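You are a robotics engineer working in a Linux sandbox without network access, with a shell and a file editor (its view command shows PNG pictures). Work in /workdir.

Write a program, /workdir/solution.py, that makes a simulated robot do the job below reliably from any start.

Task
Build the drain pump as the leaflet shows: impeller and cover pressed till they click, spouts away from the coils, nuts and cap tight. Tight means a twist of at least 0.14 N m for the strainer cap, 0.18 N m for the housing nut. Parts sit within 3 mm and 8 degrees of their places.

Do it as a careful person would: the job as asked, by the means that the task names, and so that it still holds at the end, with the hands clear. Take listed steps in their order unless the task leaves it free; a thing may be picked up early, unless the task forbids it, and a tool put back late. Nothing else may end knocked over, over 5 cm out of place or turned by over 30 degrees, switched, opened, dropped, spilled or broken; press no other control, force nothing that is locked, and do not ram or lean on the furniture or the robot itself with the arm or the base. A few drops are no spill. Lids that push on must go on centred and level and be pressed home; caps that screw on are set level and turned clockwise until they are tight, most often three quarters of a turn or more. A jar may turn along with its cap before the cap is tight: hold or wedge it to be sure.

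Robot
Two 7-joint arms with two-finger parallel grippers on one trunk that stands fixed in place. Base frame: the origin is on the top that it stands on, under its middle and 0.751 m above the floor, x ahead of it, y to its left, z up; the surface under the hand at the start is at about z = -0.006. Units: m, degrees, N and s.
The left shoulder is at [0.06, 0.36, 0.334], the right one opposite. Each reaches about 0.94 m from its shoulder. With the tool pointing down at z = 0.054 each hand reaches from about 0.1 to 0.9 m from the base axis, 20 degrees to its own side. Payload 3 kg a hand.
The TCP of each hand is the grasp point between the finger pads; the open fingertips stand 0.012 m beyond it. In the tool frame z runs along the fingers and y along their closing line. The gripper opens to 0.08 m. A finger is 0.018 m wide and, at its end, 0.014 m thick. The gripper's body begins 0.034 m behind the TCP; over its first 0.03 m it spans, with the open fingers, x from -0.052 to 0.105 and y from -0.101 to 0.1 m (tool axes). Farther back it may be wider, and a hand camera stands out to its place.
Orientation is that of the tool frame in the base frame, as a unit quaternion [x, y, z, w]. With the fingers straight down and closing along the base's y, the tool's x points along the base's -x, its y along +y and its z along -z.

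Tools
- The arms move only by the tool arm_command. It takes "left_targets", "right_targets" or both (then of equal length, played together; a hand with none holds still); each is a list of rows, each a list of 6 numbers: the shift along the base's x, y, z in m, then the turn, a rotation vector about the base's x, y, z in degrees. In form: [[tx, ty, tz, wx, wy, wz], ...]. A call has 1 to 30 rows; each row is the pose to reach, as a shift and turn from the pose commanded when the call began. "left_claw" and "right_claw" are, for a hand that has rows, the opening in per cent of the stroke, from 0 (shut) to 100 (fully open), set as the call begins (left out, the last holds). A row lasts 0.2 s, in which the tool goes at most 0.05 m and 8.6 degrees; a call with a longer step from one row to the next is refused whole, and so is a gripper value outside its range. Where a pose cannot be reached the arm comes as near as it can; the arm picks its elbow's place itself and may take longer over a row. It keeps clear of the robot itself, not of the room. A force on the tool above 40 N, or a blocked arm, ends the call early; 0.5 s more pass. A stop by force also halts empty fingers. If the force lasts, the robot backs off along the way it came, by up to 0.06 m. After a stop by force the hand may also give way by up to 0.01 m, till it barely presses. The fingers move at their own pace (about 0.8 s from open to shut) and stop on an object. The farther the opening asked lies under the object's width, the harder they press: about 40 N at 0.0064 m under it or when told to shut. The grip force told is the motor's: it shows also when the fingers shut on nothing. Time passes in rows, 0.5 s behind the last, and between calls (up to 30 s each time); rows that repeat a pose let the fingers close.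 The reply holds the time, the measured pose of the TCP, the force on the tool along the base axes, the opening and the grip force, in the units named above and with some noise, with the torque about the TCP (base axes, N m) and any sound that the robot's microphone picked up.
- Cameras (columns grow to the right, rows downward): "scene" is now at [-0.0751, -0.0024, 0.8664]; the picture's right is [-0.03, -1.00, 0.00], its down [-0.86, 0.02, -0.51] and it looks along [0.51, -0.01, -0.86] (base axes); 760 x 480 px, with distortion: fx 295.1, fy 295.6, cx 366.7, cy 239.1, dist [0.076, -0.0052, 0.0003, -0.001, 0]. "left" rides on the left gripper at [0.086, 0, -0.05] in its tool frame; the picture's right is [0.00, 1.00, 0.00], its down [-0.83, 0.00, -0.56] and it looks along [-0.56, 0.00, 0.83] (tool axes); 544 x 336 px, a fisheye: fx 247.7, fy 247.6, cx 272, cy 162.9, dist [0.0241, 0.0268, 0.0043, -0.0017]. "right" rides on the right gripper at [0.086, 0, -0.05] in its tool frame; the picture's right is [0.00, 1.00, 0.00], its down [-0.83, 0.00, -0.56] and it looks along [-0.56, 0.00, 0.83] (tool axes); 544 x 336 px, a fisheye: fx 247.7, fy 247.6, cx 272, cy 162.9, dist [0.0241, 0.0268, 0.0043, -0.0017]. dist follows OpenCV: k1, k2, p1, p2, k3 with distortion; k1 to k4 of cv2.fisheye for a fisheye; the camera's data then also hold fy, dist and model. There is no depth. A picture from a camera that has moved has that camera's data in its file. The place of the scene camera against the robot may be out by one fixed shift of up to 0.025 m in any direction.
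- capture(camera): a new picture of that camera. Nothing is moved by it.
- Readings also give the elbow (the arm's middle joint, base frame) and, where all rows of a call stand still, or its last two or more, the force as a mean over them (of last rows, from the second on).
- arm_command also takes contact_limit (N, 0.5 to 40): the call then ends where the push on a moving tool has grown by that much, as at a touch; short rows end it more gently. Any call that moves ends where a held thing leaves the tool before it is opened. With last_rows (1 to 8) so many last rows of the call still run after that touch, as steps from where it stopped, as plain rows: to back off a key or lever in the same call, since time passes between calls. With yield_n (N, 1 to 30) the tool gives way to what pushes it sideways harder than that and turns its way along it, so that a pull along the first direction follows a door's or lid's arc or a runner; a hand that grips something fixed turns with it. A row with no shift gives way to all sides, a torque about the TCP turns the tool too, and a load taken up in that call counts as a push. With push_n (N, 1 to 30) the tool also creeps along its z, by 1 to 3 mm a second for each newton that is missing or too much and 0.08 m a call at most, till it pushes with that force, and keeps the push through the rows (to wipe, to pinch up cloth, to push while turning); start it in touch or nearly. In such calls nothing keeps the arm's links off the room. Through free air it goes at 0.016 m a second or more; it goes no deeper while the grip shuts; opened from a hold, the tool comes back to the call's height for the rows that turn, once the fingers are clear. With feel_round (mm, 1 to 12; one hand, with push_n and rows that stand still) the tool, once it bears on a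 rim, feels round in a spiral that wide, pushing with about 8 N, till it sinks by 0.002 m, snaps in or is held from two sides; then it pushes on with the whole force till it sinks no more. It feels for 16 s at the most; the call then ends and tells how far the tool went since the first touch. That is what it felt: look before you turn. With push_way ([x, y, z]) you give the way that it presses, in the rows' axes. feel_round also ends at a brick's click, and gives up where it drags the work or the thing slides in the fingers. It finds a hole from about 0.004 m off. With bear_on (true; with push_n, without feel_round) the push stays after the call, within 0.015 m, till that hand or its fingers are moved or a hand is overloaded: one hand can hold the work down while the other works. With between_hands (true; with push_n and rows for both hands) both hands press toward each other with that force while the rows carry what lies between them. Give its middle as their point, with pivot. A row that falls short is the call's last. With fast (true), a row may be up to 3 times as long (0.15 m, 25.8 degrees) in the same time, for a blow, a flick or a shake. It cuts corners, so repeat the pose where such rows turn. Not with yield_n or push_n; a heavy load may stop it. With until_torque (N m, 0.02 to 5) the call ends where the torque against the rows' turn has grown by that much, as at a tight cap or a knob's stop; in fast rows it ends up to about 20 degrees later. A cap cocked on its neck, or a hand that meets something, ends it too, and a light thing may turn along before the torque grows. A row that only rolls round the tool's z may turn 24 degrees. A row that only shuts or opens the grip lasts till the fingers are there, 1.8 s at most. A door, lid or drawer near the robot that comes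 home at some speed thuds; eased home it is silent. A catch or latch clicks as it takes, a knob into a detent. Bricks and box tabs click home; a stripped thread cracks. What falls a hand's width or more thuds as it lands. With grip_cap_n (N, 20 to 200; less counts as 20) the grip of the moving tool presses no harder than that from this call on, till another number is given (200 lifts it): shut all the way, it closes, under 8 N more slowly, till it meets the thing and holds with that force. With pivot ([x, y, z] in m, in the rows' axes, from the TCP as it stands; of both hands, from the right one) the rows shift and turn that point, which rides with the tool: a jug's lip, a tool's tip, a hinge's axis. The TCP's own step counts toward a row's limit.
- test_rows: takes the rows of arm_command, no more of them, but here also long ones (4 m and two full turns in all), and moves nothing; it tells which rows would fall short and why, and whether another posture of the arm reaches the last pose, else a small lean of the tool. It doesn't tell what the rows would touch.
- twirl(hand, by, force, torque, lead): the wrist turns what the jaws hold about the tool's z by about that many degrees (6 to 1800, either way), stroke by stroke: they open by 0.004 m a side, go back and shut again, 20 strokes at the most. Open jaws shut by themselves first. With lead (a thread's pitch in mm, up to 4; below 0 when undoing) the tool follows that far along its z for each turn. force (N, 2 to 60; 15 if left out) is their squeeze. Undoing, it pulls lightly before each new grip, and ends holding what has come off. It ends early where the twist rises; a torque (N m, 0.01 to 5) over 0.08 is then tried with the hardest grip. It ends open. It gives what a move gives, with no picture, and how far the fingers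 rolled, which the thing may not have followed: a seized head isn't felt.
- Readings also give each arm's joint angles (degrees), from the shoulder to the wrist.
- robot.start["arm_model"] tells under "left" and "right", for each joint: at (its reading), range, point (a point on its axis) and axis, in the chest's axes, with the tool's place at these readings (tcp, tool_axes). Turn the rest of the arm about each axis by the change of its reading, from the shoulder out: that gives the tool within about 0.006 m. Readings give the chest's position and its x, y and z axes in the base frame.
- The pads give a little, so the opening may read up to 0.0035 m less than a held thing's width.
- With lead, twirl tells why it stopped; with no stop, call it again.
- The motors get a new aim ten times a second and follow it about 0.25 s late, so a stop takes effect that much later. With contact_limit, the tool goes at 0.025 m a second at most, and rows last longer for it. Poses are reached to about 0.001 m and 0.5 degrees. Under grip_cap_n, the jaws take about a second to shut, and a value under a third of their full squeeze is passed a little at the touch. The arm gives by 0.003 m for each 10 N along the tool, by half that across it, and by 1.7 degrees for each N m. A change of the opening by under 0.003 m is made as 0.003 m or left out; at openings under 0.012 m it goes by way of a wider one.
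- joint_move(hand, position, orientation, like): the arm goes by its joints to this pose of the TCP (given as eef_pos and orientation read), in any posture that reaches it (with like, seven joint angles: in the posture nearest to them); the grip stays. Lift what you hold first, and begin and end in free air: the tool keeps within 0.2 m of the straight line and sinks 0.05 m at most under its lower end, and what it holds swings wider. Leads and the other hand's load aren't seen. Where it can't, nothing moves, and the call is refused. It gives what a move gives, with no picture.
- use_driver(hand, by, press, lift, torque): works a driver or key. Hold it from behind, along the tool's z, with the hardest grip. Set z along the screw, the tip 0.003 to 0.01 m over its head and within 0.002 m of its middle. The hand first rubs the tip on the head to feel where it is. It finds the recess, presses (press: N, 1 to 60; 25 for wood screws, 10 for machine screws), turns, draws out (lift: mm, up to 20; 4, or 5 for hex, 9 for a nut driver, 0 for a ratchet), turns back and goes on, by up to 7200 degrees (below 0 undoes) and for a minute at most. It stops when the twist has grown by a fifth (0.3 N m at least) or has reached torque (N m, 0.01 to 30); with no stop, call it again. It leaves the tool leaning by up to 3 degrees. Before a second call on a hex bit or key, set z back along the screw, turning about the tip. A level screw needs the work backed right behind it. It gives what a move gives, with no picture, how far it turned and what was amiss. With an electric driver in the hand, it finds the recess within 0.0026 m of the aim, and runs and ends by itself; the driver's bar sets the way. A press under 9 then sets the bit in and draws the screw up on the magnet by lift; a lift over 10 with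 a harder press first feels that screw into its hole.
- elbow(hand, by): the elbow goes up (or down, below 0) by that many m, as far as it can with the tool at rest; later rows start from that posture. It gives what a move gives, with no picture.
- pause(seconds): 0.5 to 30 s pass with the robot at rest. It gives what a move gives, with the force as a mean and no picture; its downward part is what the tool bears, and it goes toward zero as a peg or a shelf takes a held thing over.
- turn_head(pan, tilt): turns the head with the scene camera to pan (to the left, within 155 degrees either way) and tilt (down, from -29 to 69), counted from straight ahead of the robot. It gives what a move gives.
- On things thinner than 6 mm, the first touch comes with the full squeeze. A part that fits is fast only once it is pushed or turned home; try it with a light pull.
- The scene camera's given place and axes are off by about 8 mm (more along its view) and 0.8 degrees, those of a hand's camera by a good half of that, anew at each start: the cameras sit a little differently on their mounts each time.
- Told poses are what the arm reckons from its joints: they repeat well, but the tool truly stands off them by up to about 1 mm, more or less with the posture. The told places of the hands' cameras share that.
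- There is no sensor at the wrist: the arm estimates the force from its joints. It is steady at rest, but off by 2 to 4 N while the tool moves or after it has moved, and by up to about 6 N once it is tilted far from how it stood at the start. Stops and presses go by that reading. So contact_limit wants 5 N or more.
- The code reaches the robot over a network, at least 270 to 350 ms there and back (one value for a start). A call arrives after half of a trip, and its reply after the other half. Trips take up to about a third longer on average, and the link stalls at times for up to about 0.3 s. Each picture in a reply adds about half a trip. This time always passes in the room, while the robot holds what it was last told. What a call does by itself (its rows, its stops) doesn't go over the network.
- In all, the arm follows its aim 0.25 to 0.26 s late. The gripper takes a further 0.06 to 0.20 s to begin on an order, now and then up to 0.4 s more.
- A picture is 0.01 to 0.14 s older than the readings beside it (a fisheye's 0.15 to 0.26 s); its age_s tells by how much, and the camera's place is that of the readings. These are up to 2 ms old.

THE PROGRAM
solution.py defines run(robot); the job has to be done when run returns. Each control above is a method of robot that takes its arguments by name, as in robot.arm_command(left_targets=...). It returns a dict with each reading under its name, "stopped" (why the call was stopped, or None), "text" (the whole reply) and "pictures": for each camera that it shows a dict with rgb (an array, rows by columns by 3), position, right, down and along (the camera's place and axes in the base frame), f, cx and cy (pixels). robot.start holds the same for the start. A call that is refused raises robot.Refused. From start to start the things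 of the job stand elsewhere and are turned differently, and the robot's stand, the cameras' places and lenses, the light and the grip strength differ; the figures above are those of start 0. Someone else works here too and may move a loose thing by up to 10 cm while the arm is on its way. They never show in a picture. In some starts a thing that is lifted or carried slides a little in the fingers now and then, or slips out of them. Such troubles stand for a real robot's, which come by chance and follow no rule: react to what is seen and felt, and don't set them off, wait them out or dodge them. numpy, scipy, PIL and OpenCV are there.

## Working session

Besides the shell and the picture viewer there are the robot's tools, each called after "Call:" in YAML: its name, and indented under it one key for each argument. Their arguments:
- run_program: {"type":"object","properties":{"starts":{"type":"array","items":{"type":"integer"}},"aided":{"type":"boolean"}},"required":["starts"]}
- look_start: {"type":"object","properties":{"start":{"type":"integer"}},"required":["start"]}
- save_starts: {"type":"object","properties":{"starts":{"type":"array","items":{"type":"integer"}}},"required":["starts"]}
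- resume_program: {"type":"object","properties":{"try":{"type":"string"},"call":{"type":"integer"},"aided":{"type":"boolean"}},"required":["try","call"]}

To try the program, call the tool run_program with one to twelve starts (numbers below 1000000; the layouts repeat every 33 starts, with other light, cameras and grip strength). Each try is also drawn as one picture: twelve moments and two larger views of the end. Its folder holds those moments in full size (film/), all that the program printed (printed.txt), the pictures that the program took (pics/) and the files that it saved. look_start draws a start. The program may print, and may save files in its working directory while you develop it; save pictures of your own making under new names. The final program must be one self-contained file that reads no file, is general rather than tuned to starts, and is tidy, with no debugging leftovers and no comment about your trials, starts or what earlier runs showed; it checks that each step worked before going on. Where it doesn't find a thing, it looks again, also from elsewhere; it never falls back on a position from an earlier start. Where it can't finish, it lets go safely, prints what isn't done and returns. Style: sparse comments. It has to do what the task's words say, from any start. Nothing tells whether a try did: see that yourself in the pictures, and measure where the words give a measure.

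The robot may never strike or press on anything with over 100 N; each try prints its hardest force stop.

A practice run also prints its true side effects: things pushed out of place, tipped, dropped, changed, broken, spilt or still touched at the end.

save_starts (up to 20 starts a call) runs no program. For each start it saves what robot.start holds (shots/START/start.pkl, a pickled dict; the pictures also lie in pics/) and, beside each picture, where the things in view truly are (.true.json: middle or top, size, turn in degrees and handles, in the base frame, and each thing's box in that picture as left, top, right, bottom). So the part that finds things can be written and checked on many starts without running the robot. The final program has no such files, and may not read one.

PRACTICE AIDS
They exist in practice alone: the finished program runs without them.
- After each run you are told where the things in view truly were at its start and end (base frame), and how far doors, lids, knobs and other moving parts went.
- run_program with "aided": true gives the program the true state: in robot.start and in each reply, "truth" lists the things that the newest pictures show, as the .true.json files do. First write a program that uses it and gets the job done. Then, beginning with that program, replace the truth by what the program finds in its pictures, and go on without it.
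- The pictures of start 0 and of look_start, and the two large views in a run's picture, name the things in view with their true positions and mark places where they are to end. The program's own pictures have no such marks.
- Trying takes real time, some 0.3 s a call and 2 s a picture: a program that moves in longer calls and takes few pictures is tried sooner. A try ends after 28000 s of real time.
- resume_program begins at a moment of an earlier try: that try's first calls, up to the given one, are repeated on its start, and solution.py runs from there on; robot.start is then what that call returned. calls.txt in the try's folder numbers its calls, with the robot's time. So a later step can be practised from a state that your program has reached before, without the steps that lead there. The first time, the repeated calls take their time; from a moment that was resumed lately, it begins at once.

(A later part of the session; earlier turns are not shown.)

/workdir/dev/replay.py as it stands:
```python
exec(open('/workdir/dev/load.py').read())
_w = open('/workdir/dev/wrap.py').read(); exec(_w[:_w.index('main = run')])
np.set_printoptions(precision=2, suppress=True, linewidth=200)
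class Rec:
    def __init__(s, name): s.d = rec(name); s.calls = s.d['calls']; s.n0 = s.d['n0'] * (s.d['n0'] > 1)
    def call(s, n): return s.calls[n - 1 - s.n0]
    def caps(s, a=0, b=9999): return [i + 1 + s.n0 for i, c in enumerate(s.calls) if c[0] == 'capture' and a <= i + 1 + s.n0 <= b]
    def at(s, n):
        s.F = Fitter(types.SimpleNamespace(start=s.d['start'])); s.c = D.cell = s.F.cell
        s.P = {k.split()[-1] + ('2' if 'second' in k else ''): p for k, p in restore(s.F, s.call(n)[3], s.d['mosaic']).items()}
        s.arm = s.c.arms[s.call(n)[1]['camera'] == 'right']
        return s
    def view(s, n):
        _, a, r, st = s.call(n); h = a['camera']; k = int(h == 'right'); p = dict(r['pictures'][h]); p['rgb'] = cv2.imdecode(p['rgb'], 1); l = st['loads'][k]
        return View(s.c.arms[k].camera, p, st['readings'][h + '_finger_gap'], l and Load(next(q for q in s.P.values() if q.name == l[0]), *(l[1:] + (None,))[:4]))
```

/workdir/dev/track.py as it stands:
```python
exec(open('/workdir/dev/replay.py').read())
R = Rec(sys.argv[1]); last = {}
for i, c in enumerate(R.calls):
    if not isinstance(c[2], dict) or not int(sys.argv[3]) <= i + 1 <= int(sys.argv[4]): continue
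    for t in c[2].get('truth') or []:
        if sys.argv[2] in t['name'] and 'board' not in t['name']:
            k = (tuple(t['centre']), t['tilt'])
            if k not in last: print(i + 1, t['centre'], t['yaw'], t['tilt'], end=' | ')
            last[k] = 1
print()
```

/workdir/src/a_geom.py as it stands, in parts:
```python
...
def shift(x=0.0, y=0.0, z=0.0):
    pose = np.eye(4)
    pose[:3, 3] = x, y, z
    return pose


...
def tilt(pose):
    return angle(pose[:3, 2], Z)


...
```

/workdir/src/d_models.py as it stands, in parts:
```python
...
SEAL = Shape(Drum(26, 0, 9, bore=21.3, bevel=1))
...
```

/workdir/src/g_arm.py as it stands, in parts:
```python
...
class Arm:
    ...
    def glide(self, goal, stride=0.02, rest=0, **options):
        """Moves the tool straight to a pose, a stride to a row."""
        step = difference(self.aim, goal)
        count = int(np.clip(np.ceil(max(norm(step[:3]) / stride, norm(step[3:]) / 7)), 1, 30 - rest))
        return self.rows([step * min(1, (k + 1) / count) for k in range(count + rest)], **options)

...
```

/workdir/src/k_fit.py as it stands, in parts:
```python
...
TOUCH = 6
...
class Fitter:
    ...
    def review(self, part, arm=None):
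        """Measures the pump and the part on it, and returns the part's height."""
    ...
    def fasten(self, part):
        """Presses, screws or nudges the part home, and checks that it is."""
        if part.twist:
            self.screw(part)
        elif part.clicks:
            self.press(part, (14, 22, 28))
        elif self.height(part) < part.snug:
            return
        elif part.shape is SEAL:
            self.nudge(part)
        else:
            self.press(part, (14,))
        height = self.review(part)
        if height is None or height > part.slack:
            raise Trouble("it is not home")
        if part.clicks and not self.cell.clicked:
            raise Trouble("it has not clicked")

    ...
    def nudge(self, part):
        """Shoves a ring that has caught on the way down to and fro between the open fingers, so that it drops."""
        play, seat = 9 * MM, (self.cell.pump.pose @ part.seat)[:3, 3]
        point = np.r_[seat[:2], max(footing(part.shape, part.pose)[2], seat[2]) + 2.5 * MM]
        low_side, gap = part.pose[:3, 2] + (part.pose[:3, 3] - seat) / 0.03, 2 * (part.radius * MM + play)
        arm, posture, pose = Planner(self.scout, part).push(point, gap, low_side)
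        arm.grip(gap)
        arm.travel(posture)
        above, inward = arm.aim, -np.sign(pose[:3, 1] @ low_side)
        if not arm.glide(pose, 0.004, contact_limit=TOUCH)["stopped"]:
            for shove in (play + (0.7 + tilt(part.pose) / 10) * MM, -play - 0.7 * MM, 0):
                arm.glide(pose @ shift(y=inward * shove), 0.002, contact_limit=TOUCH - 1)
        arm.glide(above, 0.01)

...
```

```bash
cd /workdir && cat dev/ed.py && python3 - <<'EOF'
import re
p='src/k_fit.py'; s=open(p).read()
s=s.replace("""        elif part.shape is SEAL:
            self.nudge(part)
""","""        elif part.shape is SEAL:
            if tilt(part.pose) > 15:
                self.nudge(part)
                self.review(part)
            self.nudge(part)
""")
s=s.replace("arm.glide(pose @ shift(y=inward * shove), 0.002, contact_limit=TOUCH - 1)","arm.glide(pose @ shift(y=inward * shove), 0.002, contact_limit=TOUCH + 2)")
open(p,'w').write(s)
EOF
grep -n "TROUBLE\|left the tool\|leaves" runs/033_start{107,110,111,137,101,121}/log.txt | cut -c1-260
```

```text
def sub(p, *pairs):
    s = open(p).read()
    for a, b in zip(pairs[::2], pairs[1::2]):
        assert s.count(a) == 1, (p, a[:60], s.count(a))
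        s = s.replace(a, b)
    open(p, 'w').write(s)
def block(p, start, end, new):
    s = open(p).read(); assert s.count(start) == 1, (p, start, s.count(start))
    i = s.index(start); j = s.index(end, i + 1) if end else len(s)
    open(p, 'w').write(s[:i] + new + s[j:])
runs/033_start107/log.txt:54: 109    260s    take TROUBLE the fingers did not close on it properly
runs/033_start107/log.txt:76: 134    332s    take TROUBLE the fingers did not close on it properly
runs/033_start107/log.txt:92: 151    370s    take TROUBLE the arm cannot go that way
runs/033_start107/log.txt:110: 174    441s    take TROUBLE it is no longer where it was
runs/033_start107/log.txt:226: 284    683s    take TROUBLE it is no longer where it was
runs/033_start107/log.txt:277: 339    800s    take TROUBLE it is no longer where it was
runs/033_start110/log.txt:42:  87    180s    next_move TROUBLE no arm can take it
runs/033_start110/log.txt:47:  93    216s    next_move TROUBLE no arm can take it
runs/033_start110/log.txt:60: 111    307s    take TROUBLE the fingers did not close on it properly
runs/033_start110/log.txt:80: 132    369s    take TROUBLE the fingers did not close on it properly
runs/033_start110/log.txt:99: 154    432s    take TROUBLE the arm cannot go that way
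runs/033_start110/log.txt:118: 176    494s    take TROUBLE the fingers did not close on it properly
runs/033_start111/log.txt:305: 298    627s    take TROUBLE the arm cannot go that way
runs/033_start137/log.txt:97: 139    282s        . r 20 [  1.93 -30.96 -66.49 -44.28  70.69  65.79] {} at [204.6  23.9 119.8] F [-0.2, -1.9, -1.3] Tz 0.19 gap 0.0 18.6 stopped in row 9 (right hand): the held thing left the tool; the commanded pose is now the m
runs/033_start137/log.txt:98: 139    282s      hover TROUBLE the arm did not arrive: stopped in row 9 (right hand): the held thing left the tool; the commanded pose is now the measured one
runs/033_start137/log.txt:99: 139    282s    set_down TROUBLE the arm did not arrive: stopped in row 9 (right hand): the held thing left the tool; the commanded pose is now the measured one
runs/033_start137/log.txt:132: 181    382s        . r 9 [69.16 45.85  7.71 -0.    0.   45.  ] {} at [168.3  -1.2  61.7] F [0.4, -0.7, -1.3] Tz 0.06 gap 0.0 21.7 stopped in row 4 (right hand): the held thing left the tool; the commanded pose is now the measured
runs/033_start137/log.txt:133: 181    382s      hover TROUBLE the arm did not arrive: stopped in row 4 (right hand): the held thing left the tool; the commanded pose is now the measured one
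runs/033_start137/log.txt:134: 181    382s    set_down TROUBLE the arm did not arrive: stopped in row 4 (right hand): the held thing left the tool; the commanded pose is now the measured one
runs/033_start101/log.txt:58: 100    228s        . l 20 [ -86.94 -197.99    0.57  -69.13   13.69  -86.97] {} at [442.  271.3 160.6] F [-4.1, 1.0, 0.8] Tz 0.39 gap 0.0 21.7 stopped in row 16 (left hand): the held thing left the tool; the commanded pose is now t
runs/033_start101/log.txt:59: 100    228s      hover TROUBLE the arm did not arrive: stopped in row 16 (left hand): the held thing left the tool; the commanded pose is now the measured one
runs/033_start101/log.txt:60: 100    228s    insert TROUBLE the arm did not arrive: stopped in row 16 (left hand): the held thing left the tool; the commanded pose is now the measured one
runs/033_start101/log.txt:89: 131    316s      . l 3 [ 0.  0. -6.  0. -0.  0.] {'contact_limit': 6} at [435.1 -44.1  18.6] F [-2.8, 0.5, -0.7] Tz 0.26 gap 0.0287 0.1 stopped in row 1 (left hand): the held thing left the tool; the commanded pose is now the meas
runs/033_start101/log.txt:241: 268    612s    take TROUBLE the fingers did not close on it properly
runs/033_start101/log.txt:308: 327    744s        . joint_move stopped (right hand): the held thing left the tool; the commanded pose is now the measured one heard: thud
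runs/033_start101/log.txt:309: 327    744s      hover TROUBLE the arm did not arrive: stopped (right hand): the held thing left the tool; the commanded pose is now the measured one
runs/033_start101/log.txt:310: 327    744s    insert TROUBLE the arm did not arrive: stopped (right hand): the held thing left the tool; the commanded pose is now the measured one
runs/033_start121/log.txt:61:  98    216s        . joint_move stopped (left hand): the held thing left the tool; the commanded pose is now the measured one
runs/033_start121/log.txt:62:  98    216s      hover TROUBLE the arm did not arrive: stopped (left hand): the held thing left the tool; the commanded pose is now the measured one
runs/033_start121/log.txt:63:  98    216s    set_down TROUBLE the arm did not arrive: stopped (left hand): the held thing left the tool; the commanded pose is now the measured one
runs/033_start121/log.txt:826: 770   1718s      . r 5 [ 0.17 -0.25 45.   -0.    0.   -0.  ] {} at [269.5  12.6  63.8] F [-0.3, 0.6, -0.1] Tz 0.24 gap 0.0 19.5 stopped in row 5 (right hand): the held thing left the tool; the commanded pose is now the measured o
runs/033_start121/log.txt:827: 770   1718s    take TROUBLE lifting it was stopped
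```

```bash
cd /workdir && sed -n 36,135p runs/033_start107/log.txt | cut -c1-210 | grep -v "follow_pump"
```

```text
      strainer err [-0.4  -0.18  2.19] tilt 1.2/0 yaw 0.0/9.0
      strainer cap err [0.15 1.63 1.42] tilt 5.4/0 yaw -0.1/110.0
      terminal cover err [-0.47  0.13  0.71] tilt 3.8/0 yaw 166.4/166.0 [253]
  85    163s  install ======== rotor
  90    193s      . l 6 [ 29.68  24.77 -22.96   7.52  13.1   23.86] {} at [214.9 190.6  53.8] F [0.4, -1.8, -0.4] Tz -0.04 gap 0.0801 0.0 
  93    197s      . l 10 [-50.04 -58.35   0.    -0.    -0.   -48.  ] {} at [164.6 132.   53.7] F [0.3, 0.0, -1.8] Tz 0.04 gap 0.0801 0.1 
  94    197s        refine recognise 0.54
  94    197s      recognise -> rotor 3 0.71 err [-0.37  0.48  0.04] tilt 91.1/90 yaw -2.9/-93.0 [6]
  94    197s    inspect -> True err [-0.37  0.48  0.04] tilt 91.1/90 yaw -3.4/-93.0 [27]
  94    197s    next_move -> right cost 6.4 lean 120 STAGED [268]
  94    197s    take 
  95    229s      . r 1 [0. 0. 0. 0. 0. 0.] {'right_claw': 37.8} at [  56.3 -747.1  293.8] F [0.4, -0.4, 0.4] Tz 0.1 gap 0.0299 0.1 
 103    250s      . r 19 [-397.59  339.31  -24.86   18.41   -7.05   80.58] {} at [123.4 217.7 270.2] F [0.6, 0.5, 1.4] Tz 0.02 gap 0.0299 0.0 
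 105    255s      . r 8 [  -0.      0.01 -207.48   -0.     -0.      0.  ] {} at [123.8 218.4  62.3] F [1.8, 1.1, 1.8] Tz 0.0 gap 0.0299 0.1 
 106    255s      refine take 0.47
 107    258s      . r 10 [ -1.92  -0.02 -45.     0.    -0.    -0.  ] {'contact_limit': 8} at [121.7 217.6  17.4] F [1.3, 1.4, 1.3] Tz 0.19 gap 0.0299 0.0 
 108    260s      . r 1 [0. 0. 0. 0. 0. 0.] {'right_claw': 0.0} at [121.6 217.6  17.5] F [1.3, 1.1, 1.6] Tz 0.2 gap 0.019 28.4 
 109    260s      refine take 0.24
 109    260s    take TROUBLE the fingers did not close on it properly
 109    260s    recover 
 110    262s      . r 1 [0. 0. 0. 0. 0. 0.] {'right_claw': 35.0} at [121.6 217.6  17.5] F [1.5, 1.3, 1.3] Tz 0.2 gap 0.0281 0.0 
 111    264s      . r 3 [-0.29 -0.39 14.98  0.11  0.17  0.05] {'contact_limit': 10} at [121.5 217.6  32.7] F [1.6, 0.7, 0.3] Tz 0.03 gap 0.0281 0.0 
 112    265s      . r 4 [-0.1   0.   15.2   0.06 -0.12 -0.14] {'contact_limit': 10} at [121.7 217.7  47.8] F [1.3, 0.9, 0.1] Tz 0.0 gap 0.0281 0.1 
 114    268s      . r 4 [ 0.59  0.36 62.3   0.04 -0.    0.06] {} at [122.4 218.5 110. ] F [1.5, 0.2, 0.3] Tz 0.04 gap 0.0281 0.1 
 116    273s      . r 20 [  42.21   -8.95  -14.07  -54.94   13.99 -102.2 ] {} at [164.2 209.3  96.1] F [0.7, 0.2, 0.6] Tz -0.09 gap 0.0281 0.1 
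 118    276s      . r 10 [ 20.74  -4.19  -4.66 -25.4    4.5  -51.75] {} at [184.9 204.8  91.5] F [1.6, 1.7, 1.4] Tz 0.06 gap 0.0281 0.2 
 121    282s      . r 20 [-33.74 -12.   -14.93  33.13  -9.95 102.29] {} at [151.3 192.4  75.8] F [1.1, 0.2, 0.0] Tz -0.07 gap 0.0281 0.0 
 123    286s      . r 11 [-27.39  23.76  35.7   19.05  -6.53  57.21] {} at [124.2 217.  112. ] F [0.4, -0.6, -0.1] Tz -0.14 gap 0.0281 0.1 
 126    291s      . r 15 [ -1.04   0.36  -0.     0.     0.   -72.  ] {} at [123.  217.1 112.2] F [1.3, 0.4, -0.5] Tz 0.06 gap 0.0281 0.0 
 127    291s        refine recognise 0.49
 127    291s      recognise -> rotor 3 0.56 err [-1.32 -0.3  -0.5 ] tilt 90.2/90 yaw 76.6/-102.0 [2]
 127    291s    inspect -> True err [-1.32 -0.3  -0.5 ] tilt 90.2/90 yaw -12.5/-102.0 [20]
 127    291s    next_move -> right cost 5.5 lean 105 STAGED [152]
 127    291s    take 
 128    323s      . r 1 [0. 0. 0. 0. 0. 0.] {'right_claw': 38.9} at [123.  216.8 112.2] F [1.2, 1.2, 0.0] Tz 0.08 gap 0.0311 0.1 
 130    327s      . r 14 [  1.26  -2.37 -52.05   2.81   1.5   68.74] {} at [124.5 214.7  60.2] F [0.4, -0.4, 1.3] Tz 0.01 gap 0.0311 0.1 
 131    327s      refine take 0.70
 132    330s      . r 10 [ -1.14   0.53 -45.     0.     0.    -0.  ] {'contact_limit': 8} at [123.3 215.8  14.8] F [0.8, 0.0, 1.6] Tz 0.07 gap 0.0311 0.1 
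 133    332s      . r 1 [0. 0. 0. 0. 0. 0.] {'right_claw': 0.0} at [123.1 215.8  14.9] F [0.6, 0.0, 1.9] Tz 0.08 gap 0.019 27.7 
 134    332s      refine take 0.28
 134    332s    take TROUBLE the fingers did not close on it properly
 134    332s    recover 
 135    334s      . r 1 [0. 0. 0. 0. 0. 0.] {'right_claw': 35.0} at [123.1 215.   15. ] F [1.6, 0.7, 1.2] Tz 0.09 gap 0.0281 0.1 
 136    336s      . r 4 [ 0.11 -0.1  15.    0.08  0.02 -0.27] {'contact_limit': 10} at [123.6 215.   29.9] F [0.1, 0.8, 1.3] Tz -0.15 gap 0.0281 0.0 
 137    337s      . r 3 [ 0.5   0.   14.9   0.01 -0.02  0.14] {'contact_limit': 10} at [123.2 215.3  45. ] F [0.6, 0.9, 0.2] Tz -0.08 gap 0.0281 0.1 
 138    339s      . r 4 [-0.4   0.3  15.1  -0.01  0.02 -0.14] {'contact_limit': 10} at [123.7 215.2  59.9] F [0.7, -0.1, 0.7] Tz -0.02 gap 0.0281 0.0 
 140    341s      . r 3 [ 0.75 -2.5  52.5  -1.4  -2.72  3.46] {} at [124.3 212.  112. ] F [-0.3, 0.1, 0.2] Tz -0.09 gap 0.0281 0.0 
 143    347s      . r 20 [  41.81   -8.83  -16.96  -30.11   14.67 -107.84] {} at [166.2 204.2  95.5] F [1.4, 1.0, 0.7] Tz 0.1 gap 0.0281 0.1 
 145    350s      . r 10 [ 19.32  -2.98  -3.81 -19.93   8.89 -51.5 ] {} at [185.2 200.8  91.5] F [-0.7, 0.5, 0.5] Tz 0.0 gap 0.0281 0.0 
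 148    356s      . r 20 [-62.17  12.17  20.77  24.23 -33.76  92.3 ] {} at [122.9 212.8 113. ] F [1.8, -0.1, 0.3] Tz 0.09 gap 0.0281 0.0 
 149    356s        refine recognise 0.43
 149    356s      recognise -> rotor 3 0.53 err [-0.75  0.44  0.42] tilt 90.1/90 yaw -24.2/-113.0 [3]
 149    356s    inspect -> True err [-0.75  0.44  0.42] tilt 90.1/90 yaw -23.3/-113.0 [15]
 149    356s    next_move -> right cost 7.9 lean 138 STAGED [31]
 149    356s    take 
 150    370s      . r 1 [0. 0. 0. 0. 0. 0.] {'right_claw': 32.5} at [123.  212.8 112.8] F [1.8, 0.0, 0.4] Tz 0.1 gap 0.0252 0.1 
 151    370s    take TROUBLE the arm cannot go that way
 151    370s    recover 
 153    376s      . r 20 [ 47.   -39.16 -22.31 -13.33  35.39 -99.11] {} at [170.4 174.2  89.5] F [0.4, 0.2, 1.1] Tz 0.09 gap 0.0252 0.0 
 155    378s      . r 3 [  5.18  -3.25   1.46  -3.55   7.01 -15.66] {} at [175.  170.9  91.8] F [1.2, 0.8, 0.7] Tz 0.14 gap 0.0252 0.0 
 158    384s      . r 20 [-28.79   1.87 -20.75  21.62 -21.19 103.28] {} at [146.4 172.9  71.3] F [2.2, 0.3, 0.0] Tz 0.09 gap 0.0252 0.1 
 160    388s      . r 11 [-22.16  33.89  41.52  16.62  -9.89  58.01] {} at [124.3 207.  112.4] F [0.8, 0.2, 0.8] Tz 0.12 gap 0.0252 0.0 
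 163    393s      . r 14 [ 20.49 -25.71 145.6   -9.51  -0.53 -70.26] {} at [144.7 181.5 257.8] F [0.9, -0.5, 0.8] Tz -0.01 gap 0.0252 0.1 
 165    397s      . r 15 [   9.17   20.83 -150.01   -4.04    7.68  -73.39] {} at [153.9 201.6 108.5] F [0.9, 0.0, 1.0] Tz 0.14 gap 0.0252 0.0 
 166    397s        refine recognise 0.38
 166    397s      recognise -> rotor 3 0.50 err [-0.51  1.89 -0.98] tilt 89.2/90 yaw 156.1/-113.0 [5]
 166    397s    inspect -> True err [-0.51  1.89 -0.98] tilt 89.2/90 yaw 156.2/-113.0 [21]
 166    397s    next_move -> right cost 6.2 lean 89 STAGED [132]
 166    397s    take 
 167    429s      . r 1 [0. 0. 0. 0. 0. 0.] {'right_claw': 36.1} at [153.8 201.5 108.5] F [0.8, 0.0, 1.0] Tz 0.13 gap 0.0291 0.1 
 169    434s      . r 15 [ 92.1  -67.24 331.31  13.66 -20.46  67.54] {} at [246.2 133.8 439.4] F [0.1, 0.3, 0.5] Tz -0.25 gap 0.0291 0.1 
 171    438s      . r 13 [  -8.25   43.84 -244.67  -31.72  -18.92   48.28] {} at [237.9 178.5 194. ] F [0.7, 0.1, 1.0] Tz 0.07 gap 0.0291 0.1 
 173    441s      . r 12 [ -98.05   24.01 -136.58   -4.22   20.59   47.07] {} at [139.9 201.8  58.5] F [1.2, 0.9, 0.9] Tz 0.15 gap 0.0291 0.0 
 174    441s      refine take 0.62
 174    441s    take TROUBLE it is no longer where it was
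 174    441s    recover 
 176    447s      . r 20 [  36.34   -9.04   18.34  -15.77   11.08 -114.8 ] {} at [175.8 193.2  75.8] F [1.4, 0.2, 0.8] Tz 0.03 gap 0.0291 0.1 
 178    450s      . r 9 [  9.93   2.85  13.83 -14.18  10.48 -50.15] {} at [186.1 196.1  90.7] F [0.1, 0.1, 1.3] Tz 0.04 gap 0.0291 0.0 
 181    456s      . r 20 [-36.24  -2.33  -3.16  30.74 -17.67 102.26] {} at [149.7 193.2  86.8] F [0.9, 0.4, 1.6] Tz 0.04 gap 0.0291 0.0 
 183    459s      . r 7 [-25.25  14.25  23.93  11.29  -6.27  35.41] {} at [124.3 207.5 111.2] F [1.1, 0.6, 0.6] Tz 0.05 gap 0.0291 0.0 
 186    465s      . r 20 [ 109.87 -102.56  187.98  -12.18    8.55 -109.08] {} at [234.3 105.5 299.1] F [1.1, 0.8, -0.1] Tz 0.01 gap 0.0291 0.1 
 188    468s      . r 6 [ 17.94 -41.62  39.79  -1.82   0.86 -28.53] {} at [252.5  63.8 338.3] F [0.3, 0.8, 1.0] Tz 0.04 gap 0.0291 0.0 
 190    471s      . r 11 [ -98.14  139.29 -232.18   -2.27    4.54   -5.2 ] {} at [153.5 203.4 106.5] F [0.6, 0.6, 1.7] Tz 0.02 gap 0.0291 0.0 
 191    471s        refine recognise 0.38
 191    471s      recognise -> rotor 3 0.49 err [-0.11  2.02  0.26] tilt 90.4/90 yaw -23.9/-113.0 [1]
 191    471s    inspect -> True err [-0.11  2.02  0.26] tilt 90.4/90 yaw -23.8/-113.0 [19]
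 191    471s    next_move -> right cost 4.9 lean 105 STAGED [75]
 191    471s    take 
 192    503s      . r 1 [0. 0. 0. 0. 0. 0.] {'right_claw': 36.1} at [153.8 202.5 106.7] F [1.0, 0.8, 1.0] Tz -0.01 gap 0.0291 0.0 
 194    508s      . r 20 [ 29.13 -42.78 170.08   7.92  -7.15 112.66] {} at [183.  159.9 276.3] F [0.4, 0.5, 0.2] Tz 0.03 gap 0.0291 0.0 
 196    512s      . r 12 [ 10.19 -54.    89.93   1.4   -7.87  69.38] {} at [193.6 106.7 366.6] F [0.7, 0.3, 1.6] Tz 0.01 gap 0.0291 0.0 
 198    516s      . r 12 [ -53.37   96.08 -306.87   -0.83   16.28  -13.1 ] {} at [140.1 202.4  60. ] F [1.6, 1.0, 0.5] Tz 0.02 gap 0.0291 0.0 
 199    516s      refine take 0.69
 200    519s      . r 10 [ -2.3   -0.88 -45.     0.     0.     0.  ] {'contact_limit': 8} at [137.7 201.6  14.5] F [0.4, 0.4, 1.5] Tz 0.07 gap 0.0291 0.0 
 201    520s      . r 1 [0. 0. 0. 0. 0. 0.] {'right_claw': 0.0} at [137.8 201.6  14.7] F [0.5, 0.5, 1.7] Tz 0.08 gap 0.0189 28.0 
 202    520s      refine take 0.47
 202    520s      see_load -> 0.36 err [-3.71  1.1   0.88] tilt 91.3/90 yaw -35.5/-114.0 [0]
 203    523s      . r 5 [ 2.3   0.88 45.   -0.   -0.   -0.  ] {} at [139.9 202.6  59.4] F [1.2, 0.4, 0.5] Tz -0.03 gap 0.0189 27.9 
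 203    523s    take -> err [-2.27  2.24  0.02] tilt 90.3/90 yaw -47.0/-114.0 [30]
 203    523s    set_down 
```

```bash
cd /workdir && sed -n 36,175p runs/033_start110/log.txt | cut -c1-190 | grep -v "follow_pump\|{} at\|contact_limit': 10"; python3 dev/track.py 033_110 rotor 85 220 | head -30
```

```text
      strainer cap err [ 0.44 -0.46 -0.55] tilt 4.4/0 yaw 0.0/116.0
      terminal cover err [-0.06 -0.51  0.45] tilt 17.1/18 yaw 38.7/39.0 [278]
  81    150s  install ======== rotor
  87    180s        refine recognise 0.48
  87    180s      recognise -> rotor 3 0.59 err [29.34 -6.31 -4.39] tilt 105.6/90 yaw 161.1/73.0 [7]
  87    180s    inspect -> True err [29.34 -6.31 -4.39] tilt 105.6/90 yaw 167.5/73.0 [25]
  87    180s    next_move TROUBLE no arm can take it
  87    180s    recover 
  93    216s        refine recognise 0.71
  93    216s      recognise -> rotor 3 0.71 err [30.46 -5.81 -2.75] tilt 103.7/90 yaw 126.3/73.0 [3]
  93    216s    inspect -> True err [30.46 -5.81 -2.75] tilt 103.7/90 yaw 169.8/73.0 [23]
  93    216s    next_move TROUBLE no arm can take it
  93    216s    recover 
  99    251s        refine recognise 0.73
  99    251s      recognise -> rotor 3 0.71 err [ 1.7  -0.16  1.62] tilt 91.8/90 yaw 55.6/73.0 [1]
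  99    251s    inspect -> True err [ 1.7  -0.16  1.62] tilt 91.8/90 yaw -9.3/73.0 [20]
  99    251s    next_move -> right cost 8.1 lean 121 STAGED [118]
  99    251s    take 
 100    283s      . r 1 [0. 0. 0. 0. 0. 0.] {'right_claw': 38.2} at [  56.7 -746.3  293.9] F [-0.8, -0.2, 0.5] Tz 0.03 gap 0.0301 0.0 
 108    302s      refine take 0.56
 109    306s      . r 10 [  0.35  -1.35 -45.     0.     0.    -0.  ] {'contact_limit': 8} at [181.9 309.6  16.8] F [-0.2, -1.3, 0.4] Tz 0.1 gap 0.0301 0.0 
 110    307s      . r 1 [0. 0. 0. 0. 0. 0.] {'right_claw': 0.0} at [181.8 309.7  17.1] F [-0.4, -1.1, 0.6] Tz 0.06 gap 0.0187 43.9 
 111    307s      refine take 0.32
 111    307s    take TROUBLE the fingers did not close on it properly
 111    307s    recover 
 112    308s      . r 1 [0. 0. 0. 0. 0. 0.] {'right_claw': 34.6} at [181.9 309.7  17. ] F [-0.3, -1.2, 0.4] Tz 0.06 gap 0.0277 0.0 
 125    331s        refine recognise 0.52
 125    331s      recognise -> rotor 2 0.62 err [-0.21  0.5  -0.88] tilt 89.3/90 yaw 87.7/68.0 [1]
 125    331s    inspect -> True err [-0.21  0.5  -0.88] tilt 89.3/90 yaw 157.6/68.0 [13]
 125    331s    next_move -> right cost 8.9 lean 118 STAGED [112]
 125    331s    take 
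 126    362s      . r 1 [0. 0. 0. 0. 0. 0.] {'right_claw': 37.9} at [195.3 294.3 113.5] F [-0.2, 0.0, 0.7] Tz 0.06 gap 0.0307 0.1 
 129    365s      refine take 0.59
 130    368s      . r 10 [ -1.85   0.46 -45.    -0.    -0.    -0.  ] {'contact_limit': 8} at [178.8 307.6  14.1] F [0.5, -0.4, 0.7] Tz 0.11 gap 0.0307 0.1 
 131    369s      . r 1 [0. 0. 0. 0. 0. 0.] {'right_claw': 0.0} at [178.7 307.6  14.3] F [0.1, -0.4, 1.1] Tz 0.1 gap 0.0187 44.1 
 132    369s      refine take 0.26
 132    369s    take TROUBLE the fingers did not close on it properly
 132    369s    recover 
 133    371s      . r 1 [0. 0. 0. 0. 0. 0.] {'right_claw': 34.6} at [178.7 307.5  14.2] F [0.5, -0.4, 0.7] Tz 0.1 gap 0.0277 0.0 
 152    400s        refine recognise 0.50
 152    400s        refine recognise 0.31
 152    400s      recognise -> rotor 3 0.67 err [ 0.52 -0.32  0.16] tilt 90.3/90 yaw -30.9/59.0 [2]
 152    400s    inspect -> True err [ 0.52 -0.32  0.16] tilt 90.3/90 yaw -31.8/59.0 [20]
 152    400s    next_move -> right cost 6.6 lean 119 STAGED [69]
 152    400s    take 
 153    432s      . r 1 [0. 0. 0. 0. 0. 0.] {'right_claw': 37.9} at [194.7 290.2 110.7] F [0.4, -0.8, 0.6] Tz 0.02 gap 0.0307 0.0 
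 154    432s    take TROUBLE the arm cannot go that way
 154    432s    recover 
 165    447s        refine recognise 0.53
 165    447s      recognise -> rotor 3 0.68 err [ 0.15 -0.05 -0.38] tilt 91.0/90 yaw -34.0/59.0 [1]
 165    447s    inspect -> True err [ 0.15 -0.05 -0.38] tilt 91.0/90 yaw -31.7/59.0 [12]
 165    447s    next_move -> right cost 9.6 lean 120 STAGED [64]
 165    447s    take 
 166    479s      . r 1 [0. 0. 0. 0. 0. 0.] {'right_claw': 38.6} at [259.8 314.1  80.6] F [0.9, -0.4, 1.3] Tz 0.11 gap 0.0307 0.1 
 173    490s      refine take 0.71
 174    493s      . r 10 [ -1.49   0.64 -45.     0.     0.    -0.  ] {'contact_limit': 8} at [181.7 306.9  12.3] F [-0.4, 0.0, 1.6] Tz 0.02 gap 0.0307 0.0 
 175    494s      . r 1 [0. 0. 0. 0. 0. 0.] {'right_claw': 0.0} at [181.8 306.7  12. ] F [-0.4, 0.1, 1.3] Tz 0.0 gap 0.0188 44.6 
 176    494s      refine take 0.31
 176    494s    take TROUBLE the fingers did not close on it properly
 176    494s    recover 
 177    496s      . r 1 [0. 0. 0. 0. 0. 0.] {'right_claw': 34.8} at [181.8 306.7  11.9] F [-0.4, 0.1, 1.4] Tz 0.01 gap 0.0278 0.1 
 195    520s        refine recognise 0.47
 195    520s      recognise -> rotor 3 0.72 err [ 0.09 -0.13 -0.24] tilt 92.0/90 yaw 34.0/43.0 [1]
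 195    520s    inspect -> True err [ 0.09 -0.13 -0.24] tilt 92.0/90 yaw -46.6/43.0 [14]
 195    520s    next_move -> right cost 7.4 lean 122 STAGED [61]
 195    520s    take 
 196    552s      . r 1 [0. 0. 0. 0. 0. 0.] {'right_claw': 36.0} at [260.1 315.4  80.3] F [-0.1, 0.4, 0.5] Tz 0.19 gap 0.0278 0.0 
 203    562s      refine take 0.70
 204    565s      . r 10 [ -1.28  -0.7  -45.     0.     0.    -0.  ] {'contact_limit': 8} at [185.  305.5  13. ] F [0.1, -0.4, 0.8] Tz 0.12 gap 0.0278 0.1 
 205    566s      . r 1 [0. 0. 0. 0. 0. 0.] {'right_claw': 0.0} at [185.1 305.4  13. ] F [0.2, -0.5, 0.9] Tz 0.13 gap 0.0187 44.1 
 206    566s      refine take 0.74
 206    566s      see_load -> 0.74 err [-1.16 -0.31 -0.97] tilt 92.0/90 yaw -47.3/43.0 [0]
 207    568s    take -> err [-0.03  0.09  0.37] tilt 92.0/90 yaw -48.1/44.0 [29]
 207    568s    set_down 
 207    568s      hover 
 211    576s          see_load -> 0.76 err [-0.29 -1.37 -0.95] tilt 91.6/90 yaw 43.8/134.0 [0]
 211    576s          see_load -> 0.76 err [-0.31 -1.38 -1.03] tilt 91.7/90 yaw 43.8/134.0 [0]
 211    576s          see_load -> 0.76 err [-0.29 -1.37 -0.94] tilt 91.6/90 yaw 43.8/134.0 [0]
 211    576s          see_load -> 0.48 err [-0.45 -1.4   3.67] tilt 82.1/90 yaw -136.6/134.0 [0]
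 211    576s          see_load -> 0.75 err [-0.02 -1.09 -5.71] tilt 100.6/90 yaw 43.5/134.0 [0]
 211    576s        check_load -> err [-0.3  -0.65 -0.62] tilt 92.1/90 yaw 43.7/134.0 [1]
 212    579s      . r 9 [  0.   0. -40.  -0.   0.   0.] {'contact_limit': 6} at [359.7 -90.2  26.5] F [0.3, -1.6, 0.5] Tz 0.21 gap 0.0187 44.3 
 213    580s      . r 4 [ 0.  0. -6.  0. -0.  0.] {'contact_limit': 6} at [360.  -89.4  20.8] F [0.3, -1.2, 1.7] Tz 0.2 gap 0.0187 44.1 stopped in row 4 (right hand): the force on the tool c
 213    580s      let_go 
 214    582s        . r 1 [0. 0. 0. 0. 0. 0.] {'right_claw': 36.0} at [360.  -89.4  20.8] F [0.4, -1.2, 0.9] Tz 0.2 gap 0.0287 0.0 
 221    593s        refine recognise 0.50
 221    593s      recognise -> rotor 3 0.71 err [ 0.17  0.24 -0.19] tilt 90.4/90 yaw 129.5/133.0 [1]
 221    593s    inspect -> True err [ 0.17  0.24 -0.19] tilt 90.4/90 yaw 42.4/133.0 [9]
 221    593s    next_move -> right cost 9.0 lean 126 STAGED [21]
 221    593s    take 
 222    608s      . r 1 [0. 0. 0. 0. 0. 0.] {'right_claw': 32.5} at [369.5 -94.5 121.5] F [-1.2, 0.8, -0.5] Tz 0.06 gap 0.0257 0.0 
 224    611s      refine take 0.70
 225    614s      . r 10 [  0.22   0.78 -45.    -0.     0.    -0.  ] {'contact_limit': 8} at [ 352.1 -101.7   21. ] F [0.0, -0.9, 0.9] Tz 0.23 gap 0.0257 0.1 
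 226    615s      . r 1 [0. 0. 0. 0. 0. 0.] {'right_claw': 0.0} at [ 352.  -101.3   21. ] F [0.2, -1.2, 0.9] Tz 0.21 gap 0.0108 43.6 
 227    615s      refine take 0.50
 227    615s      see_load -> 0.50 err [ 0.77  1.11 -2.07] tilt 91.5/90 yaw 42.4/132.0 [0]
 228    618s    take -> err [ 0.76  0.56 -0.04] tilt 90.3/90 yaw 56.2/132.0 [18]
 228    618s    set_down 
 228    618s      hover 
85 [0.18, 0.311, 0.005] 73.0 90 | 110 [0.182, 0.309, 0.005] 66.0 90 | 112 [0.181, 0.306, 0.005] 68.0 90 | 131 [0.182, 0.305, 0.005] 59.0 90 | 175 [0.185, 0.304, 0.005] 43.0 90 | 177 [0.186, 0.305, 0.006] 43.0 90 | 207 [0.187, 0.305, 0.05] 44.0 90 | 209 [0.368, 0.016, 0.345] 20.0 121 | 210 [0.36, -0.09, 0.058] 134.0 90 | 211 [0.36, -0.089, 0.059] 134.0 90 | 212 [0.36, -0.09, 0.019] 134.0 90 | 213 [0.361, -0.089, 0.014] 133.0 90 | 214 [0.364, -0.092, 0.013] 133.0 90 | 215 [0.363, -0.092, 0.014] 133.0 90 | 
```

```bash
cd /workdir && sed -n 44,100p runs/033_start101/log.txt | cut -c1-200 | grep -v "follow_pump\|contact_limit': 10\|recognise"; echo; sed -n 45,140p runs/033_start137/log.txt | cut -c1-200 | grep -v "follow_pump\|contact_limit': 10\|recognise\|see_load"
```

```text
  90    206s    inspect -> True err [-0.65  0.18  0.34] tilt 90.4/90 yaw -179.6/-90.0 [31]
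  90    206s    next_move -> left cost 7.4 lean 48 direct [6]
  90    206s    take 
  91    211s      . l 1 [0. 0. 0. 0. 0. 0.] {'left_claw': 32.5} at [475.2 426.1 103.4] F [-2.6, -1.0, 0.0] Tz 0.11 gap 0.0265 0.0 
  93    214s      refine take 0.62
  94    218s      . l 10 [  1.13  -0.15 -45.    -0.     0.    -0.  ] {'contact_limit': 8} at [499.8 427.1  12.4] F [-5.1, 0.7, 1.2] Tz 0.32 gap 0.0265 0.1 
  95    220s      . l 1 [0. 0. 0. 0. 0. 0.] {'left_claw': 0.0} at [499.8 427.1  12.5] F [-5.1, 0.9, 1.3] Tz 0.32 gap 0.0108 31.7 
  96    220s      refine take 0.64
  96    220s      see_load -> 0.66 err [0.23 0.   2.1 ] tilt 90.4/90 yaw 154.5/-90.0 [0]
  97    222s      . l 5 [-1.13  0.15 45.    0.   -0.    0.  ] {} at [497.9 426.7  56.9] F [-4.9, -1.4, -0.6] Tz -0.03 gap 0.0108 32.2 
  97    222s    take -> err [ 1.54 -0.38 -0.02] tilt 90.6/90 yaw 157.8/-89.0 [12]
  97    222s    insert 
  97    222s      hover 
 100    228s        . l 20 [ -86.94 -197.99    0.57  -69.13   13.69  -86.97] {} at [442.  271.3 160.6] F [-4.1, 1.0, 0.8] Tz 0.39 gap 0.0 21.7 stopped in row 16 (left hand): the held thing left the to
 100    228s      hover TROUBLE the arm did not arrive: stopped in row 16 (left hand): the held thing left the tool; the commanded pose is now the measured one
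 100    228s    insert TROUBLE the arm did not arrive: stopped in row 16 (left hand): the held thing left the tool; the commanded pose is now the measured one
 100    228s    recover 
 101    229s      . l 1 [0. 0. 0. 0. 0. 0.] {'left_claw': 11.3} at [442.2 271.6 160.5] F [-4.0, 0.6, 1.0] Tz 0.31 gap 0.0099 0.1 
 107    242s    inspect -> False  [16]
 120    267s    inspect -> True err [-0.13 -0.13 -0.46] tilt 90.0/90 yaw -75.7/-166.0 [16]
 120    267s    next_move -> left cost 2.7 lean 90 STAGED [162]
 120    267s    take 
 121    300s      . l 1 [0. 0. 0. 0. 0. 0.] {'left_claw': 94.2} at [494.6 120.2  96.5] F [-3.7, -0.5, 1.3] Tz 0.34 gap 0.0755 0.1 
 123    302s      refine take 0.64
 124    305s      . l 10 [  0.46  -0.27 -45.    -0.     0.     0.  ] {'contact_limit': 8} at [467.  125.8  13.1] F [-4.2, -1.2, 0.5] Tz 0.08 gap 0.0755 0.0 
 125    307s      . l 1 [0. 0. 0. 0. 0. 0.] {'left_claw': 0.0} at [467.  125.8  13.2] F [-4.2, -1.2, 0.6] Tz 0.07 gap 0.0652 31.7 
 126    307s      refine take 0.66
 126    307s      see_load -> 0.69 err [-1.32 -0.06  1.43] tilt 89.9/90 yaw -7.5/-166.0 [0]
 127    310s      . l 5 [-0.46  0.27 45.    0.   -0.   -0.  ] {} at [466.6 125.7  57.9] F [-2.4, 0.2, 0.2] Tz 0.25 gap 0.0652 32.3 
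 127    310s    take -> err [-0.14 -0.27  0.16] tilt 90.1/90 yaw 144.4/-166.0 [24]
 127    310s    set_down 
 127    310s      hover 
 129    312s          see_load -> 0.71 err [-1.64  0.02  2.05] tilt 89.9/90 yaw -19.5/-165.0 [0]
 129    312s          see_load -> 0.38 err [ 2.33 -0.22 -2.46] tilt 95.1/90 yaw 179.2/-165.0 [0]
 129    312s          see_load -> 0.71 err [-1.63  0.02  2.04] tilt 89.8/90 yaw -19.3/-165.0 [0]
 129    312s          see_load -> 0.59 err [-1.35 -0.06  2.73] tilt 87.2/90 yaw -2.5/-165.0 [0]
 129    312s          see_load -> 0.70 err [-1.68  0.1   2.01] tilt 90.6/90 yaw -172.3/-165.0 [0]
 129    312s        check_load -> err [-0.2   0.08 -0.22] tilt 90.0/90 yaw -56.9/-165.0 [2]
 130    315s      . l 9 [  0.  -0. -40.  -0.   0.  -0.] {'contact_limit': 6} at [435.  -43.9  18.2] F [-2.5, 0.7, -0.5] Tz 0.25 gap 0.0549 0.0 
 131    316s      . l 3 [ 0.  0. -6.  0. -0.  0.] {'contact_limit': 6} at [435.1 -44.1  18.6] F [-2.8, 0.5, -0.7] Tz 0.26 gap 0.0287 0.1 stopped in row 1 (left hand): the held thing left the tool; the
 131    316s      let_go 
 132    318s        . l 1 [0. 0. 0. 0. 0. 0.] {'left_claw': 94.2} at [435.1 -44.1  18.5] F [-2.9, 0.6, -0.6] Tz 0.25 gap 0.0755 0.0 
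 133    320s        . l 5 [ 0.  0. 45.  0.  0.  0.] {} at [434.7 -44.1  63.2] F [-3.9, 1.2, 0.6] Tz 0.13 gap 0.0755 0.1 
 139    329s    inspect -> True err [-1.16  0.44 -0.1 ] tilt 90.2/90 yaw -179.7/-90.0 [12]
 139    329s    next_move -> right cost 10.0 lean 60 direct [6]
 139    329s    take 
 140    335s      . r 1 [0. 0. 0. 0. 0. 0.] {'right_claw': 32.5} at [  57.4 -747.3  293.7] F [1.4, -0.3, -0.1] Tz 0.17 gap 0.0263 0.1 
 149    356s      refine take 0.64
 150    359s      . r 10 [  0.34   1.09 -45.     0.     0.    -0.  ] {'contact_limit': 8} at [461.3 -42.6  11.7] F [-0.4, -0.2, 0.4] Tz -0.07 gap 0.0263 0.0 

      second housing nut err [-0.72  0.28  2.2 ] tilt 1.2/0 yaw 10.5/165.0
      strainer err [ 0.02 -0.09 -0.08] tilt 23.6/25 yaw -1.2/-59.0
      strainer cap err [-0.59  0.11 -0.51] tilt 6.0/9 yaw -0.0/-125.0
      terminal cover err [-0.38  0.92  1.46] tilt 1.6/0 yaw 162.6/162.0 [304]
  92    162s  install ======== rotor
  96    197s      . l 15 [-61.14 -83.47 -23.07  10.64  11.99 -71.57] {} at [149.9 -60.4  56.8] F [-2.0, -1.8, -1.6] Tz -0.48 gap 0.0801 0.0 
  99    201s      . l 10 [63.65 44.45  0.   -0.   -0.   48.  ] {} at [214.1 -15.4  56.6] F [-0.2, -2.1, -2.4] Tz -0.28 gap 0.0801 0.0 
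 100    201s    inspect -> True err [-0.01 -0.08 -0.14] tilt 91.9/90 yaw 8.5/-81.0 [28]
 100    201s    next_move -> left cost 6.6 lean 138 STAGED [46]
 100    201s    take 
 101    214s      . l 1 [0. 0. 0. 0. 0. 0.] {'left_claw': 32.5} at [213.9 -15.5  56.5] F [-0.2, -2.1, -2.4] Tz -0.29 gap 0.0258 0.1 
 103    216s      refine take 0.69
 104    219s      . l 10 [  0.13   0.19 -45.    -0.     0.     0.  ] {'contact_limit': 8} at [116.3  31.6  15.7] F [0.9, -1.8, -1.1] Tz -0.44 gap 0.0258 0.0 
 105    220s      . l 1 [0. 0. 0. 0. 0. 0.] {'left_claw': 0.0} at [116.3  31.6  15.8] F [0.9, -1.8, -1.1] Tz -0.43 gap 0.0112 26.9 
 106    220s      refine take 0.55
 107    223s      . l 5 [-0.13 -0.19 45.    0.   -0.   -0.  ] {} at [116.   32.1  60.5] F [2.1, -1.4, -3.1] Tz -0.46 gap 0.0112 26.9 
 107    223s    take -> err [-0.15  0.39 -0.49] tilt 92.0/90 yaw 5.3/-81.0 [15]
 107    223s    set_down 
 107    223s      hover 
 109    225s        check_load -> err [-0.53 -0.25  0.62] tilt 90.3/88 yaw -79.6/-133.0 [2]
 110    229s      . l 9 [  0.  -0. -40.   0.   0.   0.] {'contact_limit': 6} at [213.9  41.3  29.2] F [0.5, -2.0, -2.1] Tz -0.32 gap 0.0112 26.7 
 111    230s      . l 4 [ 0.  0. -6. -0. -0. -0.] {'contact_limit': 6} at [214.1  41.   23.8] F [-0.6, -1.2, -0.2] Tz -0.36 gap 0.0112 27.2 
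 111    230s      let_go 
 112    231s        . l 1 [0. 0. 0. 0. 0. 0.] {'left_claw': 26.2} at [214.   41.   22.7] F [0.1, -2.7, -2.0] Tz -0.42 gap 0.0213 0.1 
 113    233s        . l 5 [ 0.  0. 45.  0.  0.  0.] {} at [213.8  41.5  68.2] F [0.0, -2.0, -2.1] Tz -0.54 gap 0.0213 0.1 
 119    243s    inspect -> True err [ 0.01 -0.19  0.06] tilt 90.4/90 yaw -44.7/-134.0 [12]
 119    243s    next_move -> right cost 9.9 lean 54 STAGED [17]
 119    243s    take 
 120    249s      . r 1 [0. 0. 0. 0. 0. 0.] {'right_claw': 32.5} at [  56.5 -747.6  294.1] F [0.0, -0.1, -1.9] Tz 0.01 gap 0.0263 0.0 
 126    266s      . r 20 [-155.99  466.61  -49.56    8.09    2.95  105.74] {} at [249.8  16.2 109.2] F [-0.2, -2.7, -1.6] Tz 0.35 gap 0.0263 0.0 
 128    268s      . r 2 [-40.53  28.63   0.62   1.8    0.34   7.92] {} at [209.4  44.8 109.8] F [0.5, -2.2, -0.8] Tz -0.02 gap 0.0263 0.0 
 130    270s      . r 3 [ -0.     0.   -41.09  -0.    -0.    -0.  ] {} at [210.   44.2  68.6] F [-0.2, -2.5, -0.7] Tz 0.39 gap 0.0263 0.1 
 131    270s      refine take 0.67
 132    273s      . r 10 [  0.09  -0.09 -45.    -0.    -0.     0.  ] {'contact_limit': 8} at [210.3  44.3  24.2] F [-0.6, -1.9, -0.4] Tz 0.22 gap 0.0263 0.1 
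 133    274s      . r 1 [0. 0. 0. 0. 0. 0.] {'right_claw': 0.0} at [210.3  44.2  24.2] F [-0.5, -2.0, -0.6] Tz 0.22 gap 0.0112 26.8 
 134    274s      refine take 0.71
 135    277s      . r 5 [-0.09  0.09 45.    0.    0.   -0.  ] {} at [210.6  44.2  68.3] F [-0.3, -2.6, -2.7] Tz -0.06 gap 0.0112 26.7 
 135    277s    take -> err [ 0.36 -0.32  0.18] tilt 90.4/90 yaw -39.1/-134.0 [23]
 135    277s    set_down 
 135    277s      hover 
 137    279s        . r 5 [-0.06 -0.8  91.09  0.03 -0.04  0.12] {} at [209.8  43.9 159.8] F [0.6, -2.9, -2.9] Tz 0.08 gap 0.0112 26.9 
 139    282s        . r 20 [  1.93 -30.96 -66.49 -44.28  70.69  65.79] {} at [204.6  23.9 119.8] F [-0.2, -1.9, -1.3] Tz 0.19 gap 0.0 18.6 stopped in row 9 (right hand): the held thing left the tool; 
 139    282s      hover TROUBLE the arm did not arrive: stopped in row 9 (right hand): the held thing left the tool; the commanded pose is now the measured one
 139    282s    set_down TROUBLE the arm did not arrive: stopped in row 9 (right hand): the held thing left the tool; the commanded pose is now the measured one
 139    282s    recover 
 140    283s      . r 1 [0. 0. 0. 0. 0. 0.] {'right_claw': 11.3} at [204.6  23.9 119.8] F [-0.1, -2.3, -1.1] Tz 0.23 gap 0.0101 0.0 
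 142    287s      . r 12 [-16.51  65.9  -49.65  14.09 -34.88 -41.59] {} at [188.2  89.7  70.4] F [-1.4, -3.1, -1.7] Tz 0.25 gap 0.0101 0.1 
 145    292s      . r 20 [  85.08  -85.08   -8.04   -2.05    0.76 -106.65] {} at [273.1   4.7  62.2] F [-1.9, -0.5, 0.1] Tz -0.16 gap 0.0101 0.2 
 147    294s      . r 3 [ 31.7   -1.29   8.04   0.32  -1.86 -13.33] {} at [304.7   3.3  69.8] F [-1.1, -0.7, -0.1] Tz -0.03 gap 0.0101 0.0 
 150    297s    inspect -> False  [14]
 161    324s      . r 13 [-56.68 -45.23  38.2    1.81 -41.11 -45.99] {} at [174.6 -25.1 114.2] F [1.4, -1.5, -0.8] Tz 0.05 gap 0.0101 0.0 
 164    328s      . r 10 [ 91.89 101.22 202.55  -0.06  -1.43   9.28] {} at [266.5  75.3 317.3] F [-0.6, -0.9, -1.6] Tz 0.07 gap 0.0101 0.0 
 166    331s      . r 10 [-119.72  -98.17 -200.97    1.63  -15.84   38.42] {} at [145.9 -22.9 115.3] F [0.3, -1.2, -2.8] Tz -0.03 gap 0.0101 0.0 
 167    331s    inspect -> True err [ 0.54 -0.17  0.23] tilt 89.7/89 yaw 1.7/-86.0 [15]
 167    331s    next_move -> right cost 4.6 lean 75 STAGED [53]
 167    331s    take 
 168    362s      . r 1 [0. 0. 0. 0. 0. 0.] {'right_claw': 36.0} at [146.3 -22.6 115.3] F [0.1, -0.6, -2.1] Tz 0.01 gap 0.0291 0.1 
 170    368s      . r 20 [ 28.39  -0.23  28.42 -12.96   6.44 106.94] {} at [175.2 -22.4 144.4] F [1.0, -0.8, -1.1] Tz -0.01 gap 0.0291 0.1 
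 172    371s      . r 9 [-19.43   6.38  15.84   9.21  12.84  47.33] {} at [155.3 -16.1 159.9] F [0.9, -1.6, -1.4] Tz 0.01 gap 0.0291 0.1 
 174    373s      . r 5 [  0.01  -0.   -98.45  -0.    -0.    -0.  ] {} at [155.6 -16.9  61.1] F [0.2, -1.0, -0.5] Tz 0.04 gap 0.0291 0.1 
 175    373s      refine take 0.73
 176    376s      . r 10 [ -0.89  -0.12 -45.     0.    -0.     0.  ] {'contact_limit': 8} at [154.3 -15.9  16.5] F [0.1, -1.7, 0.0] Tz -0.13 gap 0.0291 0.1 
 177    378s      . r 1 [0. 0. 0. 0. 0. 0.] {'right_claw': 0.0} at [154.2 -16.1  16.6] F [0.2, -1.8, 0.4] Tz -0.13 gap 0.019 26.9 
 178    378s      refine take 0.69
 179    380s      . r 5 [ 0.89  0.12 45.   -0.    0.   -0.  ] {} at [155.4 -16.7  61.1] F [0.7, -0.1, -2.6] Tz -0.19 gap 0.019 27.0 
 179    380s    take -> err [-0.14 -0.7  -0.3 ] tilt 89.6/89 yaw -15.4/-86.0 [27]
 179    380s    set_down 
 179    380s      hover 
 181    382s        . r 9 [69.16 45.85  7.71 -0.    0.   45.  ] {} at [168.3  -1.2  61.7] F [0.4, -0.7, -1.3] Tz 0.06 gap 0.0 21.7 stopped in row 4 (right hand): the held thing left the tool; the comm
 181    382s      hover TROUBLE the arm did not arrive: stopped in row 4 (right hand): the held thing left the tool; the commanded pose is now the measured one
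 181    382s    set_down TROUBLE the arm did not arrive: stopped in row 4 (right hand): the held thing left the tool; the commanded pose is now the measured one
 181    382s    recover 
 182    383s      . r 1 [0. 0. 0. 0. 0. 0.] {'right_claw': 11.3} at [168.3  -1.3  61.6] F [0.2, -0.9, -1.2] Tz 0.1 gap 0.0101 0.1 
 184    386s      . r 6 [ 11.15  -0.33  44.59   0.22  -2.97 -24.75] {} at [179.6  -1.4 106.4] F [0.7, -0.8, -1.5] Tz -0.03 gap 0.0101 0.0 
 187    391s      . r 20 [   7.44   -1.26   -1.38  -18.9    -0.49 -103.6 ] {} at [186.8  -2.6 104.9] F [-0.4, -1.1, -0.6] Tz -0.05 gap 0.0101 0.1 
 189    395s      . r 12 [  2.98   0.53  -0.19  -7.38  -2.08 -62.47] {} at [190.2  -2.6 104.8] F [-0.1, -2.1, -0.6] Tz -0.12 gap 0.0101 0.1 
 192    400s      . r 16 [  4.67  80.96 -38.2  -25.77  33.99  68.89] {} at [195.3  78.2  66.8] F [-0.9, -1.1, -0.3] Tz 0.09 gap 0.0101 0.1 
```

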